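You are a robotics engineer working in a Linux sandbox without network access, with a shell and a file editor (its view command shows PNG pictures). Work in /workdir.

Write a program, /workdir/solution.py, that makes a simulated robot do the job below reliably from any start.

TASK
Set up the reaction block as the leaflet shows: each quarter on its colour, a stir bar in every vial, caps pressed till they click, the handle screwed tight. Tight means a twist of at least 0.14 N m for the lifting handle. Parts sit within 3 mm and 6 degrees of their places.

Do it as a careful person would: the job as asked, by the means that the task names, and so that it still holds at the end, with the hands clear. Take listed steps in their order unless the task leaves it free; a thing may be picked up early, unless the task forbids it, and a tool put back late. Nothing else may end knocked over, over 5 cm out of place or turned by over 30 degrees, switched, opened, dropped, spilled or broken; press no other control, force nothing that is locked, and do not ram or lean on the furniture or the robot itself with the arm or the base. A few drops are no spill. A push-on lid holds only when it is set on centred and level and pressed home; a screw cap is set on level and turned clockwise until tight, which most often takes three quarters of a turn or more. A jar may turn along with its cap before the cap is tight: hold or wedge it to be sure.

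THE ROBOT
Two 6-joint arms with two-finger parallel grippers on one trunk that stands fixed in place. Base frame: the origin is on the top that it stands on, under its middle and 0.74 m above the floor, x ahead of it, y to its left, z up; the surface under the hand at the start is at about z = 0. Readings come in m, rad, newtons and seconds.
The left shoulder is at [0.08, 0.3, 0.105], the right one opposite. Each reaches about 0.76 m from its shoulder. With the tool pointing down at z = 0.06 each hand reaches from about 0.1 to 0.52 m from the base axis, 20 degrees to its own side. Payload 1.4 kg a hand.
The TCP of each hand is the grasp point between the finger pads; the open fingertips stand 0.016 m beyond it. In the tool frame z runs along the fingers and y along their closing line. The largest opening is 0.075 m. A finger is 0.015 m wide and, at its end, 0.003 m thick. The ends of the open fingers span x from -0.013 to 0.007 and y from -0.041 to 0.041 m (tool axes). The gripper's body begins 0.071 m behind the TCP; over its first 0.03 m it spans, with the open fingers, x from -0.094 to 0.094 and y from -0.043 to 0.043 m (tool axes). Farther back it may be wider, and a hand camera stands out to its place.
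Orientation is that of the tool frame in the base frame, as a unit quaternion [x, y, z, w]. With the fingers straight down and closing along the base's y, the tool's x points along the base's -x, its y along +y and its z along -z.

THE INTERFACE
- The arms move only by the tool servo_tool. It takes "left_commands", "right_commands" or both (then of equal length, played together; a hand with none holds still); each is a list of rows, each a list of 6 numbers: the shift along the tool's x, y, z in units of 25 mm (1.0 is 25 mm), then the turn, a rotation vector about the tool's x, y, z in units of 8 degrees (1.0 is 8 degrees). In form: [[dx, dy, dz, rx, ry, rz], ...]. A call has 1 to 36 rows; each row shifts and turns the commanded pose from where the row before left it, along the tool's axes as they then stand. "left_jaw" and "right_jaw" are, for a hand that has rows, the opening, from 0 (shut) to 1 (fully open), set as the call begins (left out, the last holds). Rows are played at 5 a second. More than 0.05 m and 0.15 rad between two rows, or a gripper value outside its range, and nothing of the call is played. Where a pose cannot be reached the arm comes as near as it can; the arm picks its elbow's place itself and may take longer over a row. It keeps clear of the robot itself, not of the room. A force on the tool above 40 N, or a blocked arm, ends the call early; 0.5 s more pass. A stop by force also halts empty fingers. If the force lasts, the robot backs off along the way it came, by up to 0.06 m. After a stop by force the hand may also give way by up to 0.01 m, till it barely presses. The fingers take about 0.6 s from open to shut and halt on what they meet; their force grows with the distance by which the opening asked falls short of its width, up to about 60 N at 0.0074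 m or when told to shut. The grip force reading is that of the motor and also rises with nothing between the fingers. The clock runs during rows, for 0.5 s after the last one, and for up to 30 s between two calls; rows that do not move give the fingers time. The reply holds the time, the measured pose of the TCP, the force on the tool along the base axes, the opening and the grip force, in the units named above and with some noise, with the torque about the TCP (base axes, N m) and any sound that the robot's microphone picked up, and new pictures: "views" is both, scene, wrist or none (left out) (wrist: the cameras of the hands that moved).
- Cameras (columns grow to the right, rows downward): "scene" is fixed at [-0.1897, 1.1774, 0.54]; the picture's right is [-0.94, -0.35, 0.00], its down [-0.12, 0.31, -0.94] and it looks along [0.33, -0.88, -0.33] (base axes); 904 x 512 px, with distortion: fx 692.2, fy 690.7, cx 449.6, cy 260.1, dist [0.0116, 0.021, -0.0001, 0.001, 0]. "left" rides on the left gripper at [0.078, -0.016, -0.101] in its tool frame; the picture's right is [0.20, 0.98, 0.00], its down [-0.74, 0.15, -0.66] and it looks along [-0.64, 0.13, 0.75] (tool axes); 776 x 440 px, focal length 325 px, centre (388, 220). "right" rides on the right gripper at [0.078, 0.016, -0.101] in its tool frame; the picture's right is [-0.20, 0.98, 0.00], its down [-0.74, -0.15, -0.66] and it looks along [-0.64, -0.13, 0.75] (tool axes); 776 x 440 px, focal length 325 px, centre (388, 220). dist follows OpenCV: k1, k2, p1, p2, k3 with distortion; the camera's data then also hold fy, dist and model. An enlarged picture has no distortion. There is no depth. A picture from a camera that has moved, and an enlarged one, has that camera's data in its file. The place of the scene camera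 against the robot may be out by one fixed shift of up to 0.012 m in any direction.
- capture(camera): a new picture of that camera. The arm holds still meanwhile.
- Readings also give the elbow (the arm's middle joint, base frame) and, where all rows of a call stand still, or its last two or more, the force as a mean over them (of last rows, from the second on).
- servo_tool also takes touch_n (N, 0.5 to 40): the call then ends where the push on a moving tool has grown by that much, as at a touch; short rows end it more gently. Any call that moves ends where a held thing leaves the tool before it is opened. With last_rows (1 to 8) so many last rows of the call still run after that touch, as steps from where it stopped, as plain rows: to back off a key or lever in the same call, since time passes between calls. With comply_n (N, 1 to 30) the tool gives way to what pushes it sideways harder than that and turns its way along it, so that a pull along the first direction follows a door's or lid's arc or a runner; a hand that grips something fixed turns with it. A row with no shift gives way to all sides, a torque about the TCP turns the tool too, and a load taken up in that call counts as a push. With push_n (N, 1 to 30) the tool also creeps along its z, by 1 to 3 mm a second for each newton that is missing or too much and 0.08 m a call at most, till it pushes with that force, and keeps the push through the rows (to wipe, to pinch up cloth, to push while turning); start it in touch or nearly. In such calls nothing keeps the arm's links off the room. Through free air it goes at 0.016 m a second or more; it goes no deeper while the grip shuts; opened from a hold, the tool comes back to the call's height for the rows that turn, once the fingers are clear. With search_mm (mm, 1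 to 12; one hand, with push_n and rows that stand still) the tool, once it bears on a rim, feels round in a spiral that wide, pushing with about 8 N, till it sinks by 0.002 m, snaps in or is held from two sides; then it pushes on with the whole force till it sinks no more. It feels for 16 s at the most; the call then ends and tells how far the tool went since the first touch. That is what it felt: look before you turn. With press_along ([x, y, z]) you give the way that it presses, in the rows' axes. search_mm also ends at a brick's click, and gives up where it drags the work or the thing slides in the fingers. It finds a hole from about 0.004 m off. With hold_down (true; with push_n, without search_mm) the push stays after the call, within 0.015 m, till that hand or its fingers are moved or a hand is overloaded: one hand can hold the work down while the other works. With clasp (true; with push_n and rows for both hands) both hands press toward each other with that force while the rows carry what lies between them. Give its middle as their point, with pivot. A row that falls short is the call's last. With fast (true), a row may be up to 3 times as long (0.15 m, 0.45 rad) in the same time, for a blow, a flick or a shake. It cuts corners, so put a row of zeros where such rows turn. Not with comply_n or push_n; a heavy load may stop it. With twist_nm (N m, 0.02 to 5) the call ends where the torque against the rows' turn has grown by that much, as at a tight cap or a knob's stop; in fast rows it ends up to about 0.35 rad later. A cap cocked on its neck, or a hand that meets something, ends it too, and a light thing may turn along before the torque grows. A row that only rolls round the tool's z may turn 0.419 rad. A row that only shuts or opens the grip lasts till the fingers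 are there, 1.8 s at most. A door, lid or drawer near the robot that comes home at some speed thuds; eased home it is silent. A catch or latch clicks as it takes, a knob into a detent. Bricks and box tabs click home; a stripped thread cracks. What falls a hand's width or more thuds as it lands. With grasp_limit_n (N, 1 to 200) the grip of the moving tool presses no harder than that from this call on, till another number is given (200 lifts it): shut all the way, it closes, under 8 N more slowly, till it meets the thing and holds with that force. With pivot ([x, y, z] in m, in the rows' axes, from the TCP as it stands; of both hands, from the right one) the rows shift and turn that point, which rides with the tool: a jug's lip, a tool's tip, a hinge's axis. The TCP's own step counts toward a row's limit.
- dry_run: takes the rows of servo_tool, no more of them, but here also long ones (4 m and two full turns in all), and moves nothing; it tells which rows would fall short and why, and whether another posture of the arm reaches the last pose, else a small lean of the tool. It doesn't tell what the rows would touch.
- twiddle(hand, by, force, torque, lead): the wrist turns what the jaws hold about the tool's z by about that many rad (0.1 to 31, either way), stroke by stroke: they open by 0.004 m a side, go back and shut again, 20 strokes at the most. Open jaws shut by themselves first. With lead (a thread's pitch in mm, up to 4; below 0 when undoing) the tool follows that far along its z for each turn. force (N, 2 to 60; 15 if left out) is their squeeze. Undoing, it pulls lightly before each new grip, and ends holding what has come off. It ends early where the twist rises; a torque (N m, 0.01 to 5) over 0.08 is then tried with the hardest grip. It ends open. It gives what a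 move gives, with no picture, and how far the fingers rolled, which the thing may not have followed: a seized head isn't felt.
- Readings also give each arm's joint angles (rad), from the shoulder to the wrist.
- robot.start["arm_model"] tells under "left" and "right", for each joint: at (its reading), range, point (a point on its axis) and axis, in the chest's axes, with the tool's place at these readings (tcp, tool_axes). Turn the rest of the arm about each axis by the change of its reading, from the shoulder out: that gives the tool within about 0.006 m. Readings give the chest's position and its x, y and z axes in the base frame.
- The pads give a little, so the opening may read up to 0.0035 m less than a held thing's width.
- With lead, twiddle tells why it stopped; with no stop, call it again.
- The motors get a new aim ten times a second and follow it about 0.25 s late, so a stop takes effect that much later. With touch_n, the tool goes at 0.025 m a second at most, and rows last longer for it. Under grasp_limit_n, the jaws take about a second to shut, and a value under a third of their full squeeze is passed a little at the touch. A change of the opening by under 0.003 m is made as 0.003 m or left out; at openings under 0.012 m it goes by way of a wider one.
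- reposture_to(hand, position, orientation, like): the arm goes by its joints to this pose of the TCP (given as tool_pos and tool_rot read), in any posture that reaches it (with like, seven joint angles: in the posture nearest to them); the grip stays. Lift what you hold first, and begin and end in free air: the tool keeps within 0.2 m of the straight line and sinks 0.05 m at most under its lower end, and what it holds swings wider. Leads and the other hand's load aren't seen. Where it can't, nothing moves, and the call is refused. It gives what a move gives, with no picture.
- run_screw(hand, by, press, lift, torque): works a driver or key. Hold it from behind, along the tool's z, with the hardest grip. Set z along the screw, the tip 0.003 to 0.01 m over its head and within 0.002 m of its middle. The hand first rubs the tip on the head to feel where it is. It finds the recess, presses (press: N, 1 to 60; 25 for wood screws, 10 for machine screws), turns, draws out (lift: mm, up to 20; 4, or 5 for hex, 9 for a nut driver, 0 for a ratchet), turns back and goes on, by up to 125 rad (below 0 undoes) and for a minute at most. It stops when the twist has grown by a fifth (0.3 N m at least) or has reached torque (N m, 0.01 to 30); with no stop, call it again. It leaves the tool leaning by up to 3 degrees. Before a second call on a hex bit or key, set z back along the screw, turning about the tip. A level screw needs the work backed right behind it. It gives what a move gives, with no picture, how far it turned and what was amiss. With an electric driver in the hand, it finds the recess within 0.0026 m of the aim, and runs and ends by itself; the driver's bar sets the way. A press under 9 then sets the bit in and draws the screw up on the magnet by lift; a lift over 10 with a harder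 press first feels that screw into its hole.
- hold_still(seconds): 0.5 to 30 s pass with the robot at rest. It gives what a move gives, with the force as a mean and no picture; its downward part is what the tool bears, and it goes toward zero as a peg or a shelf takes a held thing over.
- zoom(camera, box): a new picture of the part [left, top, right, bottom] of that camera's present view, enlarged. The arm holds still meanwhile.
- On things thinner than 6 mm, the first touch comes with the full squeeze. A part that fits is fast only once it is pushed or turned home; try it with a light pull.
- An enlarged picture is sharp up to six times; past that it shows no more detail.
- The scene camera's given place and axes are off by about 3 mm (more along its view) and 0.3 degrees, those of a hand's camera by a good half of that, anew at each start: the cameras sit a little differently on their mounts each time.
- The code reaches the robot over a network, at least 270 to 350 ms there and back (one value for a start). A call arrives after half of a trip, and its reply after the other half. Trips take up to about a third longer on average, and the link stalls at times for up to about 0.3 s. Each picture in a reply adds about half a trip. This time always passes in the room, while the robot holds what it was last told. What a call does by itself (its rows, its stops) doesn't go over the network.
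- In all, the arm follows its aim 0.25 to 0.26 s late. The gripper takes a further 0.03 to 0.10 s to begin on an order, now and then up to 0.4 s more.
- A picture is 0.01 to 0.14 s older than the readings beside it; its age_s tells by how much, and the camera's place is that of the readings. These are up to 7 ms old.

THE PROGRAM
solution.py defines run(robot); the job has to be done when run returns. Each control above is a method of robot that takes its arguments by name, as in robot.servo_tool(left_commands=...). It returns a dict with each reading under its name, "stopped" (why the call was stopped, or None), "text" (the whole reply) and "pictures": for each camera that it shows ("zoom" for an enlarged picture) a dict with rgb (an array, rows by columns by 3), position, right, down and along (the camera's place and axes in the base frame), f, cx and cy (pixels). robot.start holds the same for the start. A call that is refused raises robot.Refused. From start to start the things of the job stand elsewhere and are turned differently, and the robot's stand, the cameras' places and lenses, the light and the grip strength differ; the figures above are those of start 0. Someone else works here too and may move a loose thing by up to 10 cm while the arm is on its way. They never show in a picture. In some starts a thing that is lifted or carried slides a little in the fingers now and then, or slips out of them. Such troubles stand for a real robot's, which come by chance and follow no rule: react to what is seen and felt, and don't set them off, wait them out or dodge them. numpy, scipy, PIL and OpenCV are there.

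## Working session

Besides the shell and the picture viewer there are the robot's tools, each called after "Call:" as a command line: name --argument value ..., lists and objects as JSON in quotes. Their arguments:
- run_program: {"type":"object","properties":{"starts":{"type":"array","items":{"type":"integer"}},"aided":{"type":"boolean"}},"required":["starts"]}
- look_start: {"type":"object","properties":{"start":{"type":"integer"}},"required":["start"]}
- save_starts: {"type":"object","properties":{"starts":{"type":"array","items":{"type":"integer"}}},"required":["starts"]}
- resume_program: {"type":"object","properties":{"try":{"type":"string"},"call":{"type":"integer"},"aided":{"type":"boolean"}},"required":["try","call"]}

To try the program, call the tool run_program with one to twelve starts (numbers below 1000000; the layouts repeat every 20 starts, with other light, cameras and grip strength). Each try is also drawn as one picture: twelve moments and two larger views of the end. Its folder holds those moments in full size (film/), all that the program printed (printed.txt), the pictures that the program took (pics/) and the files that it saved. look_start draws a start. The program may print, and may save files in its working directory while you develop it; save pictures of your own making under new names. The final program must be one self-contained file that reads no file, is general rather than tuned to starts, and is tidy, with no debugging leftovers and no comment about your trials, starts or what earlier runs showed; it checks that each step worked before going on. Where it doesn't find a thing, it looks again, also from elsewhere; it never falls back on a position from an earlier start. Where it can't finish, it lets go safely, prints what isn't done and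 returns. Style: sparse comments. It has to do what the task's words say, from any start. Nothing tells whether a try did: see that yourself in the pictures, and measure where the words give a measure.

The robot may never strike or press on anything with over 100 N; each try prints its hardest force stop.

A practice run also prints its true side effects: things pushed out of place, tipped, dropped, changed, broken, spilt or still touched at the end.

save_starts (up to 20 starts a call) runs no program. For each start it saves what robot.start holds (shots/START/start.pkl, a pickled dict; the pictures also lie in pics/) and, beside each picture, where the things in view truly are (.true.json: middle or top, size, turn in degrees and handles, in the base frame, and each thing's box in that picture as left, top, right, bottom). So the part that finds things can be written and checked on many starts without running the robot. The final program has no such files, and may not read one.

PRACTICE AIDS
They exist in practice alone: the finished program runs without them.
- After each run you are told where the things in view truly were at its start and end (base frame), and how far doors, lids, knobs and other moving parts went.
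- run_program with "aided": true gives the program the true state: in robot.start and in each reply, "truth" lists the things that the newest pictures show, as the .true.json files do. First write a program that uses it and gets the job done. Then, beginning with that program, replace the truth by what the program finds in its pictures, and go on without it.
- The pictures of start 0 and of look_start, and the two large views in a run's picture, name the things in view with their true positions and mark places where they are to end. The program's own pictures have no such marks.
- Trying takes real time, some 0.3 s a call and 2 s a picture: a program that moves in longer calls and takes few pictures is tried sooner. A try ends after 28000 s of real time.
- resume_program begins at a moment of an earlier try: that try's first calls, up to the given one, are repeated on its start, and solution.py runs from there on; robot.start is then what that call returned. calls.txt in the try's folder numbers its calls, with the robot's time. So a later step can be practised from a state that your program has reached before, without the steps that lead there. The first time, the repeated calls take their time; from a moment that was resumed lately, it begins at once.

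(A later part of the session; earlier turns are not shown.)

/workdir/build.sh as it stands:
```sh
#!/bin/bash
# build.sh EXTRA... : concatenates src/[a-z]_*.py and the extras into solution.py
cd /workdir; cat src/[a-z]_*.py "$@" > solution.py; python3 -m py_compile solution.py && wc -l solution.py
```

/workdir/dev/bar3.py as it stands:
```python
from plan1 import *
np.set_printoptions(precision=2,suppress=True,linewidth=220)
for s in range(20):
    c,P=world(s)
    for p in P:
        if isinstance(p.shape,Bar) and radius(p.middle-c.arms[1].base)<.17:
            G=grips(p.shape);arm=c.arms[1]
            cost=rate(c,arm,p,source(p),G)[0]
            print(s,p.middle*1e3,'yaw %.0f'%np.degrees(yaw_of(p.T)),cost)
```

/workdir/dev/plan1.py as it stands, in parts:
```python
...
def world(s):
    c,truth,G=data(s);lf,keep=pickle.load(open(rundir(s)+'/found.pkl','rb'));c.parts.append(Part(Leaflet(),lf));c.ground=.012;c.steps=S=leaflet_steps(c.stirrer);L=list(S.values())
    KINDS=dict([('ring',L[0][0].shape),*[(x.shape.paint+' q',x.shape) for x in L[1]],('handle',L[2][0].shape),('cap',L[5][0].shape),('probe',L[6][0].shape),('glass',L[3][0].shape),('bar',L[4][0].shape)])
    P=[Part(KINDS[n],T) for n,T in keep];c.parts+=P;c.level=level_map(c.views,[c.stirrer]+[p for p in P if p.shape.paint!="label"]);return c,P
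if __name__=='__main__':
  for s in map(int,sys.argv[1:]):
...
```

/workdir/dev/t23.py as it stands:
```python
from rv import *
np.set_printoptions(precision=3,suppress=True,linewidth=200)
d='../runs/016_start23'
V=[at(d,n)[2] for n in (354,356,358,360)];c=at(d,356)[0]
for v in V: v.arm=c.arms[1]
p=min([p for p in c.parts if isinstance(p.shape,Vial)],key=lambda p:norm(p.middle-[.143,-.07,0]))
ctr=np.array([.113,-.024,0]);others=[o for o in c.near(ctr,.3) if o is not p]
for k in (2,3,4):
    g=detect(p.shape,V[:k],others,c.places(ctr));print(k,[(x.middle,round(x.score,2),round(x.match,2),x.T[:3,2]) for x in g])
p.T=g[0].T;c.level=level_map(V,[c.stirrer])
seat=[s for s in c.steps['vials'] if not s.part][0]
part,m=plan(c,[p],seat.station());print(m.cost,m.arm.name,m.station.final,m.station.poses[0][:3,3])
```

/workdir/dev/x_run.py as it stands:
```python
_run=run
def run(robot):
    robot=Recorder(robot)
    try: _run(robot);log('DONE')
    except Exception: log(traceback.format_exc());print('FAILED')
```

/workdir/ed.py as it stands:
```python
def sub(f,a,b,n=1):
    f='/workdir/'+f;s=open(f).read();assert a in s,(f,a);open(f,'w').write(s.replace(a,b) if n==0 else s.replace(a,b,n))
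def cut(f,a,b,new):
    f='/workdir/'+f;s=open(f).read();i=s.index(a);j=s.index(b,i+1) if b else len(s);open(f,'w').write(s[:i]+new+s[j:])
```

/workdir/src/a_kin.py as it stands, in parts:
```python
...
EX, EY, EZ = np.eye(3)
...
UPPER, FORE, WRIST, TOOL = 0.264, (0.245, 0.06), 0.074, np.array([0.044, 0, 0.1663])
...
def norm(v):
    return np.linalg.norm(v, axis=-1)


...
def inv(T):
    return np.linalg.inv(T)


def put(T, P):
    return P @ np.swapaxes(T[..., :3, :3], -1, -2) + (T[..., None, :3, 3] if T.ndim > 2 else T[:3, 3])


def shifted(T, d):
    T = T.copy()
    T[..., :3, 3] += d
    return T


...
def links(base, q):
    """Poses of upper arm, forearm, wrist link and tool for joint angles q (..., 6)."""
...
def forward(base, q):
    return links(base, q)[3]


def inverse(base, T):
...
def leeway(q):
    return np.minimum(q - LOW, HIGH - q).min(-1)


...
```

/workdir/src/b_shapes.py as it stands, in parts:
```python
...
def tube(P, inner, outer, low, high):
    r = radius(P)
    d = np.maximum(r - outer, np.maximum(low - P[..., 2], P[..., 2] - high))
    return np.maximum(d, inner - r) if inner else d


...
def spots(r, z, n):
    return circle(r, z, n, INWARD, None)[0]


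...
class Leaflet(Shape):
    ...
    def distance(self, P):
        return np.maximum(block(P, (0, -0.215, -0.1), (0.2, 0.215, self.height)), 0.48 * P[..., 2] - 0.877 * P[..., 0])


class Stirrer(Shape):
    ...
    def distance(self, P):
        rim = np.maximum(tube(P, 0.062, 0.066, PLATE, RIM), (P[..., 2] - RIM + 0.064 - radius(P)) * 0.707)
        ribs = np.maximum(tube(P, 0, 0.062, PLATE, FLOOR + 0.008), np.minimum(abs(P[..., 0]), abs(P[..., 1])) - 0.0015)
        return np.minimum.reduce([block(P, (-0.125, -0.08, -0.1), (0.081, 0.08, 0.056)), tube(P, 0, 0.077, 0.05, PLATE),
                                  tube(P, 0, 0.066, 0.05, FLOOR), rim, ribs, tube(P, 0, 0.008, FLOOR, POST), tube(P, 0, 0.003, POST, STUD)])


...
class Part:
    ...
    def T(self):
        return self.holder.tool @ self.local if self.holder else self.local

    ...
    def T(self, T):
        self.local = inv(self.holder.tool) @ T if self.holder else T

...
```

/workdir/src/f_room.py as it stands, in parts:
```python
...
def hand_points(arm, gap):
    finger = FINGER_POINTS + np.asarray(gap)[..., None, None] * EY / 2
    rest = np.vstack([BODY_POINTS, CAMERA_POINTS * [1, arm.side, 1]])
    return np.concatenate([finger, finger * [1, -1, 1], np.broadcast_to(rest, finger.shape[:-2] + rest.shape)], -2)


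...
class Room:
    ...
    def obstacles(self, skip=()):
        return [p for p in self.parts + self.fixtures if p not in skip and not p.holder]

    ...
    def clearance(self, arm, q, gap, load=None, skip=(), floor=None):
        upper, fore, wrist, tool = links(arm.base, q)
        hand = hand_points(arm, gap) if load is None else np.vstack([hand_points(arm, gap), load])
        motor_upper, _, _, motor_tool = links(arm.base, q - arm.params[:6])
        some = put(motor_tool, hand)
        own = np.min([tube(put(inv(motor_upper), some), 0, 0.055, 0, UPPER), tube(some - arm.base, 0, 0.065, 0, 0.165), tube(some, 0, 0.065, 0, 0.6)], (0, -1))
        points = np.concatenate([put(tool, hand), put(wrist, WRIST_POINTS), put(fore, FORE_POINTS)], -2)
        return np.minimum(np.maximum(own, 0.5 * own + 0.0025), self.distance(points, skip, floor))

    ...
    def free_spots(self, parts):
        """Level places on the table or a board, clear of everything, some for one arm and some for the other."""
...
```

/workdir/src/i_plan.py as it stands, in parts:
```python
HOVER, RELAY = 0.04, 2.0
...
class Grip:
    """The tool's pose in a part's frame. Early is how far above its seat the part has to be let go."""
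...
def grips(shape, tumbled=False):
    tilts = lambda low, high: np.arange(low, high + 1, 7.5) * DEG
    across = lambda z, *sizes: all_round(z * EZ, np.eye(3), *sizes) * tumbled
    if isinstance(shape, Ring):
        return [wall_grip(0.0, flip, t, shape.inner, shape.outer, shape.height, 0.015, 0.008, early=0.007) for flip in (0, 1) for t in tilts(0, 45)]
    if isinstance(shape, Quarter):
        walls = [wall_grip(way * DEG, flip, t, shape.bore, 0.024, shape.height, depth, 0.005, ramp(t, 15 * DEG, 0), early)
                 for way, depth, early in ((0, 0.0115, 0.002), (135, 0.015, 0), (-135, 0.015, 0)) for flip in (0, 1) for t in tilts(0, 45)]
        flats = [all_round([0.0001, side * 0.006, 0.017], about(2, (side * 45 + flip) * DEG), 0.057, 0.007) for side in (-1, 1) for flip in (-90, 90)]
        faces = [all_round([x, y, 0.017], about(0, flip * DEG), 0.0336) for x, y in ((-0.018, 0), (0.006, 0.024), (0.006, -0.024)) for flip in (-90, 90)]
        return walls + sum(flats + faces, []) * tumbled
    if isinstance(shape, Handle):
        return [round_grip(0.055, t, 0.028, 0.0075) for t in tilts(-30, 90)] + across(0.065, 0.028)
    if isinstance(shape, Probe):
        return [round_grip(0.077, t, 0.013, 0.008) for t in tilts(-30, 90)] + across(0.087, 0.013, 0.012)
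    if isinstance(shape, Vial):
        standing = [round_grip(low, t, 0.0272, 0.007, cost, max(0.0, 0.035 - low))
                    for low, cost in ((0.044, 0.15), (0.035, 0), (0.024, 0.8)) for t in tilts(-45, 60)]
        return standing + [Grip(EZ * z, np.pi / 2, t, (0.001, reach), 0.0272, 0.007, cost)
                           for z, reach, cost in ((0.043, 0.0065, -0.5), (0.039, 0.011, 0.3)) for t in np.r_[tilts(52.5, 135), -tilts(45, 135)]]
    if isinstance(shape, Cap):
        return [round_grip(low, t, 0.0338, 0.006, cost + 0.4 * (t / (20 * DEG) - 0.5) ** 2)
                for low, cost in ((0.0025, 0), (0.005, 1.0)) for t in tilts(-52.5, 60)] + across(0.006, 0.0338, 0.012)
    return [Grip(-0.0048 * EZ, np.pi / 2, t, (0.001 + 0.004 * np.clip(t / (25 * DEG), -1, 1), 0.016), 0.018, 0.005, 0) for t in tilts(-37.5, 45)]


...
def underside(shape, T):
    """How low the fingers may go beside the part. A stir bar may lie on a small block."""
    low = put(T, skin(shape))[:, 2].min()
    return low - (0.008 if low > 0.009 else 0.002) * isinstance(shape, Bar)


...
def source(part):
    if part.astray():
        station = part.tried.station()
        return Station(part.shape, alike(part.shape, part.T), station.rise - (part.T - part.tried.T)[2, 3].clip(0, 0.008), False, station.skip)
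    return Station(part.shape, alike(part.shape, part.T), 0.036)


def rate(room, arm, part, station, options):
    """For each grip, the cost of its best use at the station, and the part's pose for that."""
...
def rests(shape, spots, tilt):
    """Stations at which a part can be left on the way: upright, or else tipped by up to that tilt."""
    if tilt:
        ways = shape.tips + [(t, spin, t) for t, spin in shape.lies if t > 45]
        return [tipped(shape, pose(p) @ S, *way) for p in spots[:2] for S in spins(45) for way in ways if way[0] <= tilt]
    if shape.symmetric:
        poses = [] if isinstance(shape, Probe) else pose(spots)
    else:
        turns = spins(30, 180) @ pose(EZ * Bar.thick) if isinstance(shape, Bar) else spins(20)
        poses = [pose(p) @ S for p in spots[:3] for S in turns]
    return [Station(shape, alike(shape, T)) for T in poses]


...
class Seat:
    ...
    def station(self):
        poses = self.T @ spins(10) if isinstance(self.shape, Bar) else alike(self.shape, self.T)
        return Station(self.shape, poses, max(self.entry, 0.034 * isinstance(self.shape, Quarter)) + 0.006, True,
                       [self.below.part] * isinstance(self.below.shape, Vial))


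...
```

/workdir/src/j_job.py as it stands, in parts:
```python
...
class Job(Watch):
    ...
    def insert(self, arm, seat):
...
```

```bash
cd /workdir; python3 - <<'E'
import sys; sys.path.insert(0,'/workdir')
from ed import *
sub('src/f_room.py',"np.maximum(own, 0.5 * own + 0.0025)","np.maximum(own, 0.3 * own + 0.0045)")
E
./build.sh src/dbg.py dev/x_run.py; cd dev; python3 bar3.py; cat > bar4.py <<'E'
from plan1 import *
np.set_printoptions(precision=2,suppress=True,linewidth=220)
c,P=world(int(sys.argv[1]))
for nm in list(c.steps)[:4]:
    for seat in c.steps[nm]:
        p=[p for p in P if p.shape is seat.shape and not p.seat][0];p.T=seat.T;p.seat=seat;seat.part=p
G=grips(c.steps['stir bars'][0].shape)
for p in P:
    if isinstance(p.shape,Bar):
        for arm in c.arms: print('src',p.middle*1e3,arm.name,rate(c,arm,p,source(p),G)[0])
for seat in c.steps['stir bars']:
    for arm in c.arms: print('goal',seat.T[:3,3]*1e3,arm.name,rate(c,arm,None,seat.station(),G)[0])
B=[p for p in P if isinstance(p.shape,Bar)]
sp=c.free_spots(B);print(sp)
for s in rests(B[0].shape,sp,0)[::3]:
    for arm in c.arms: print('rest',s.poses[0][:3,3]*1e3,s.floor,arm.name,rate(c,arm,None,s,G)[0])
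E
python3 bar4.py 5
```

```text
2438 solution.py
0 [ 193.33 -205.38   17.53] yaw 1 [3.68 0.89 0.23 0.07 0.06 0.05 0.07 0.1  0.13 0.68 1.42  inf]
0 [ 193.52 -276.53   17.27] yaw -0 [3.54 0.84 0.86 1.28  inf  inf  inf  inf  inf  inf  inf  inf]
0 [ 193.62 -345.7    16.96] yaw 2 [inf inf inf inf inf inf inf inf inf inf inf inf]
15 [ 186.3  -270.15   14.96] yaw 1 [ inf 1.06 1.11  inf  inf  inf  inf  inf  inf  inf  inf  inf]
15 [ 186.29 -199.94   15.82] yaw 1 [ inf  inf  inf 0.96 0.08 0.05 0.07 0.1  0.14 0.61 1.24 2.64]
15 [ 186.72 -341.22   14.93] yaw 2 [2.69 1.29 1.44  inf  inf  inf  inf  inf  inf  inf  inf  inf]
17 [ 218.91 -353.24   16.9 ] yaw -2 [2.24 0.36 0.08 0.04 0.03 0.47 1.28  inf  inf  inf  inf  inf]
17 [ 221.37 -283.71   16.23] yaw -3 [2.81 0.49 0.07 0.03 0.02 0.19 0.94  inf  inf  inf  inf  inf]
19 [ 224.1  -256.22   16.38] yaw 0 [ inf  inf 0.87 0.07 0.02 0.02 0.29 1.05  inf  inf  inf  inf]
19 [ 222.78 -327.18   16.59] yaw -1 [2.07 0.41 0.09 0.03 0.01 0.51 1.35  inf  inf  inf  inf  inf]
src [ 298.27 -200.28   16.48] left [inf inf inf inf inf inf inf inf inf inf inf inf]
src [ 298.27 -200.28   16.48] right [ inf  inf  inf 0.37 0.04 0.03 0.04 0.06 0.07 0.09 0.11 0.85]
src [ 302.92 -340.66   15.53] left [inf inf inf inf inf inf inf inf inf inf inf inf]
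src [ 302.92 -340.66   15.53] right [ inf  inf  inf 0.32 0.02 0.02 0.03 0.04 0.05 0.61 1.38  inf]
src [ 299.93 -271.09   17.07] left [inf inf inf inf inf inf inf inf inf inf inf inf]
src [ 299.93 -271.09   17.07] right [ inf  inf  inf 0.3  0.01 0.01 0.01 0.01 0.02 0.81  inf  inf]
src [ 296.34 -130.86   16.15] left [1.75 0.56 0.51 0.61 0.83 1.18  inf  inf 0.56 0.31 0.27 1.04]
src [ 296.34 -130.86   16.15] right [ inf  inf  inf 0.54 0.09 0.05 0.07 0.1  0.12 0.15 0.18 0.96]
goal [384.93  55.23 144.93] left [0.46 0.54 0.75  inf  inf  inf  inf  inf  inf  inf 1.52 1.08]
goal [384.93  55.23 144.93] right [ inf  inf  inf  inf  inf  inf  inf  inf  inf 3.02  inf  inf]
goal [332.63  53.85 145.61] left [0.63 0.83 1.18 1.44  inf  inf  inf 1.88 0.9  0.64 0.63 0.68]
goal [332.63  53.85 145.61] right [1.1  1.25  inf  inf  inf  inf  inf  inf  inf  inf 2.01 1.1 ]
goal [334.01   1.54 145.6 ] left [0.53 0.77 1.2   inf  inf  inf  inf  inf  inf  inf 1.44 1.06]
goal [334.01   1.54 145.6 ] right [0.73 1.1  1.56  inf  inf  inf  inf  inf 0.96 0.63 0.63 0.68]
goal [386.31   2.92 144.93] left [ inf  inf  inf  inf  inf  inf  inf  inf 2.47 2.9   inf  inf]
goal [386.31   2.92 144.93] right [0.68 0.76 1.23  inf  inf  inf  inf  inf  inf  inf 1.77 1.06]
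[[ 0.11 -0.02  0.  ]
 [ 0.17  0.05  0.  ]
 [ 0.32 -0.43  0.  ]
 [ 0.18 -0.08  0.  ]
 [ 0.26  0.48  0.  ]
 [ 0.35 -0.17  0.01]
 [ 0.1   0.11  0.  ]
 [ 0.1  -0.13  0.  ]]
rest [112.  -24.    3.7] -0.0019999746734133197 left [inf inf inf inf inf inf inf inf inf inf inf inf]
rest [112.  -24.    3.7] -0.0019999746734133197 right [inf inf inf inf inf inf inf inf inf inf inf inf]
rest [112.  -24.    3.7] -0.0019999746734133197 left [ inf  inf  inf  inf 0.96 1.07  inf  inf  inf  inf  inf  inf]
rest [112.  -24.    3.7] -0.0019999746734133197 right [ inf  inf  inf  inf 0.39 0.4   inf  inf  inf  inf  inf  inf]
rest [168.   48.    3.7] -0.0019999746734133197 left [ inf  inf  inf  inf  inf 0.76  inf  inf  inf  inf  inf  inf]
rest [168.   48.    3.7] -0.0019999746734133197 right [ inf  inf  inf  inf 1.37 0.25  inf  inf  inf  inf  inf  inf]
rest [168.   48.    3.7] -0.0019999746734133197 left [ inf  inf  inf  inf 0.15 0.09  inf  inf  inf  inf  inf  inf]
rest [168.   48.    3.7] -0.0019999746734133197 right [ inf  inf  inf  inf 0.68 0.08  inf  inf  inf  inf  inf  inf]
rest [ 316.  -432.     3.7] -0.0019999746734133197 left [inf inf inf inf inf inf inf inf inf inf inf inf]
rest [ 316.  -432.     3.7] -0.0019999746734133197 right [ inf  inf  inf  inf 0.16 0.1   inf  inf  inf  inf  inf  inf]
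rest [ 316.  -432.     3.7] -0.0019999746734133197 left [inf inf inf inf inf inf inf inf inf inf inf inf]
rest [ 316.  -432.     3.7] -0.0019999746734133197 right [ inf  inf  inf  inf 0.23 0.15  inf  inf  inf  inf  inf  inf]
```

```bash
cd /workdir; python3 - <<'E'
import sys; sys.path.insert(0,'/workdir')
from ed import *
sub('src/i_plan.py',"0.009 else 0.002)","0.009 else 0.003)")
sub('src/i_plan.py',"Grip(-0.0048 * EZ,","Grip(-0.0045 * EZ,")
sub('src/i_plan.py',"for p in spots[:3] for S in turns]","for p in spots[:8 if isinstance(shape, Bar) else 3] for S in turns]")
E
./build.sh src/dbg.py dev/x_run.py; cd dev; cat > why.py <<'E'
from plan1 import *
np.set_printoptions(precision=2,suppress=True,linewidth=220)
def why(c,arm,p,st,G):
    for g in G:
        for T in st.poses:
            tool=T@g.T;back=T[:3,:3]@g.back
            q=np.array([inverse(arm.base,shifted(tool,d)) for d in (0,back*HOVER,EZ*st.rise)])
            if arm.leeway(q).min()<-.5: continue
            up,fore,wr,tl=links(arm.base,q-arm.params[:6]);some=put(tl,hand_points(arm,g.opening))
            own=np.min([tube(put(inv(up),some),0,.055,0,UPPER),tube(some-arm.base,0,.065,0,.165),tube(some,0,.065,0,.6)],(0,-1))
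            H=put(forward(arm.base,q),hand_points(arm,g.opening))
            near=min((o.shape.distance(put(inv(o.T),H.reshape(-1,3))).min(),type(o.shape).__name__) for o in c.obstacles([p]))
            print('tilt %.0f'%np.degrees(np.arctan2(-g.T[0,2],-g.T[2,2])*-1),'lee',arm.leeway(q),q[0],'own',own*1e3,'near %.1f %s'%(near[0]*1e3,near[1]),'low %.1f'%(H[0,:,2].min()*1e3),'floor %.1f'%(st.floor*1e3))
if __name__=='__main__':
    c,P=world(0)
    p=min(P,key=lambda p:norm(p.middle-[.193,-.345,.017]))
    why(c,c.arms[1],p,source(p),grips(p.shape))
E
python3 why.py
```

```text
2438 solution.py
tilt -38 lee [0.17 0.02 0.04] [-0.14  0.41  2.06  1.31 -0.11 -0.14] own [11.73 20.32  6.95] near -7.5 Vial low 11.1 floor 5.2
tilt -38 lee [0.01 0.04 0.09] [-1.77 -0.85  2.96  1.2   0.64  1.28] own [-48.66 -63.14 -62.1 ] near -43.0 Post low 11.1 floor 5.2
tilt -30 lee [0.25 0.09 0.11] [-0.15  0.28  2.14  1.23 -0.1  -0.16] own [ 5.47 15.47  3.34] near -7.2 Vial low 11.3 floor 5.2
tilt -30 lee [0.06 0.03 0.14] [-1.43 -1.04  2.91  1.2   0.52  1.69] own [-57.89 -63.38 -64.75] near -43.0 Post low 11.3 floor 5.2
tilt -23 lee [0.32 0.16 0.17] [-0.17  0.14  2.22  1.16 -0.08 -0.18] own [-2.51  8.6  -1.56] near -7.3 Vial low 11.4 floor 5.2
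tilt -23 lee [-0.04  0.1  -0.04] [-1.08 -1.07  2.86  1.17  0.35  2.05] own [-60.2  -63.13 -54.71] near -43.2 Post low 11.4 floor 5.2
tilt -15 lee [0.4  0.23 0.24] [-0.18  0.01  2.3   1.09 -0.06 -0.21] own [-11.82   0.08  -7.48] near -6.8 Vial low 11.4 floor 5.2
tilt -15 lee [-0.29 -0.17 -0.29] [-0.81 -0.99  2.8   1.15  0.19  2.31] own [-53.46 -55.06 -48.96] near -38.4 Post low 11.4 floor 5.2
tilt -7 lee [0.46 0.29 0.3 ] [-0.21 -0.13  2.38  1.02 -0.04 -0.24] own [-21.8  -10.34 -14.86] near -7.1 Vial low 11.7 floor 5.2
tilt -7 lee [-0.48 -0.44 -0.48] [-0.61 -0.85  2.73  1.15  0.07  2.5 ] own [-44.3  -45.67 -42.29] near -24.4 Post low 11.7 floor 5.2
tilt 0 lee [0.52 0.34 0.36] [-0.23 -0.28  2.45  0.96 -0.01 -0.27] own [-29.01 -22.28 -23.57] near -7.0 Post low 12.3 floor 5.2
tilt 7 lee [0.44 0.38 0.41] [-0.27 -0.43  2.53  0.91  0.03 -0.31] own [-40.59 -34.6  -30.  ] near -18.6 Post low 11.7 floor 5.2
tilt 15 lee [0.37 0.41 0.46] [-0.32 -0.58  2.61  0.87  0.08 -0.35] own [-48.62 -37.82 -38.94] near -29.1 Post low 11.4 floor 5.2
tilt 23 lee [0.29 0.35 0.42] [-0.39 -0.75  2.68  0.85  0.15 -0.4 ] own [-50.72 -48.75 -50.54] near -31.3 Post low 11.4 floor 5.2
tilt 30 lee [0.23 0.19 0.27] [-0.5  -0.91  2.75  0.84  0.25 -0.47] own [-51.2  -51.42 -51.19] near -31.3 Post low 11.3 floor 5.2
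tilt 38 lee [0.1  0.07 0.13] [-0.65 -1.08  2.81  0.87  0.39 -0.58] own [-51.39 -51.91 -51.37] near -31.2 Post low 11.1 floor 5.2
tilt 45 lee [-0.03  0.1   0.02] [-0.88 -1.2   2.86  0.93  0.59 -0.75] own [-52.06 -49.16 -52.73] near -30.5 Post low 10.9 floor 5.2
```

```bash
cd /workdir; python3 - <<'E'
import sys; sys.path.insert(0,'/workdir')
from ed import *
sub('src/i_plan.py',"""((0.043, 0.0065, -0.5), (0.039, 0.011, 0.3)) for t in np.r_[tilts(52.5, 135), -tilts(45, 135)]]
""","""((0.043, 0.0065, -0.5), (0.039, 0.011, 0.3), (0.014, 0.008, 1.0))
                           for t in np.r_[tilts(52.5, 135), -tilts(45, 135)]]
""")
E
./build.sh src/dbg.py dev/x_run.py; cd dev; cat >> t23.py <<'E'
from why import why
for T in (g[0].T,shifted(g[0].T,g[0].T[:3,2]*.022)):
    p.T=T;print(p.middle)
    for arm in c.arms:
        G=grips(p.shape,True);cost=rate(c,arm,p,source(p),G)[0];print(arm.name,[(k,round(x,1)) for k,x in enumerate(cost) if np.isfinite(x)])
E
python3 t23.py; python3 plan1.py 5
```

```text
2439 solution.py
2 [(array([ 0.043, -0.049,  0.018]), np.float64(0.85), np.float64(0.55), array([-0.263,  0.965, -0.003]))]
3 [(array([ 0.043, -0.05 ,  0.018]), np.float64(0.86), np.float64(0.5), array([-0.265,  0.964, -0.026]))]
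4 [(array([ 0.049, -0.072,  0.017]), np.float64(1.12), np.float64(0.56), array([-0.277,  0.961,  0.021]))]
12.532576531965844 right False [ 0.112 -0.055  0.014]
[ 0.05 -0.07  0.02]
left []
right [(81, np.float64(2.8))]
[ 0.04 -0.05  0.02]
left []
right []
 5 |ri l1.8 |qu l1.1 l1.3 l4.1l l4.3l |ha l0.7 |vi l2.3 r1.7 r1.6 r6.1l |ba l1.4 r2.6 r3.6 r1.1 |ca r3.1 l1.3 r2.6 r1.6 |pr r1.1 t46
```

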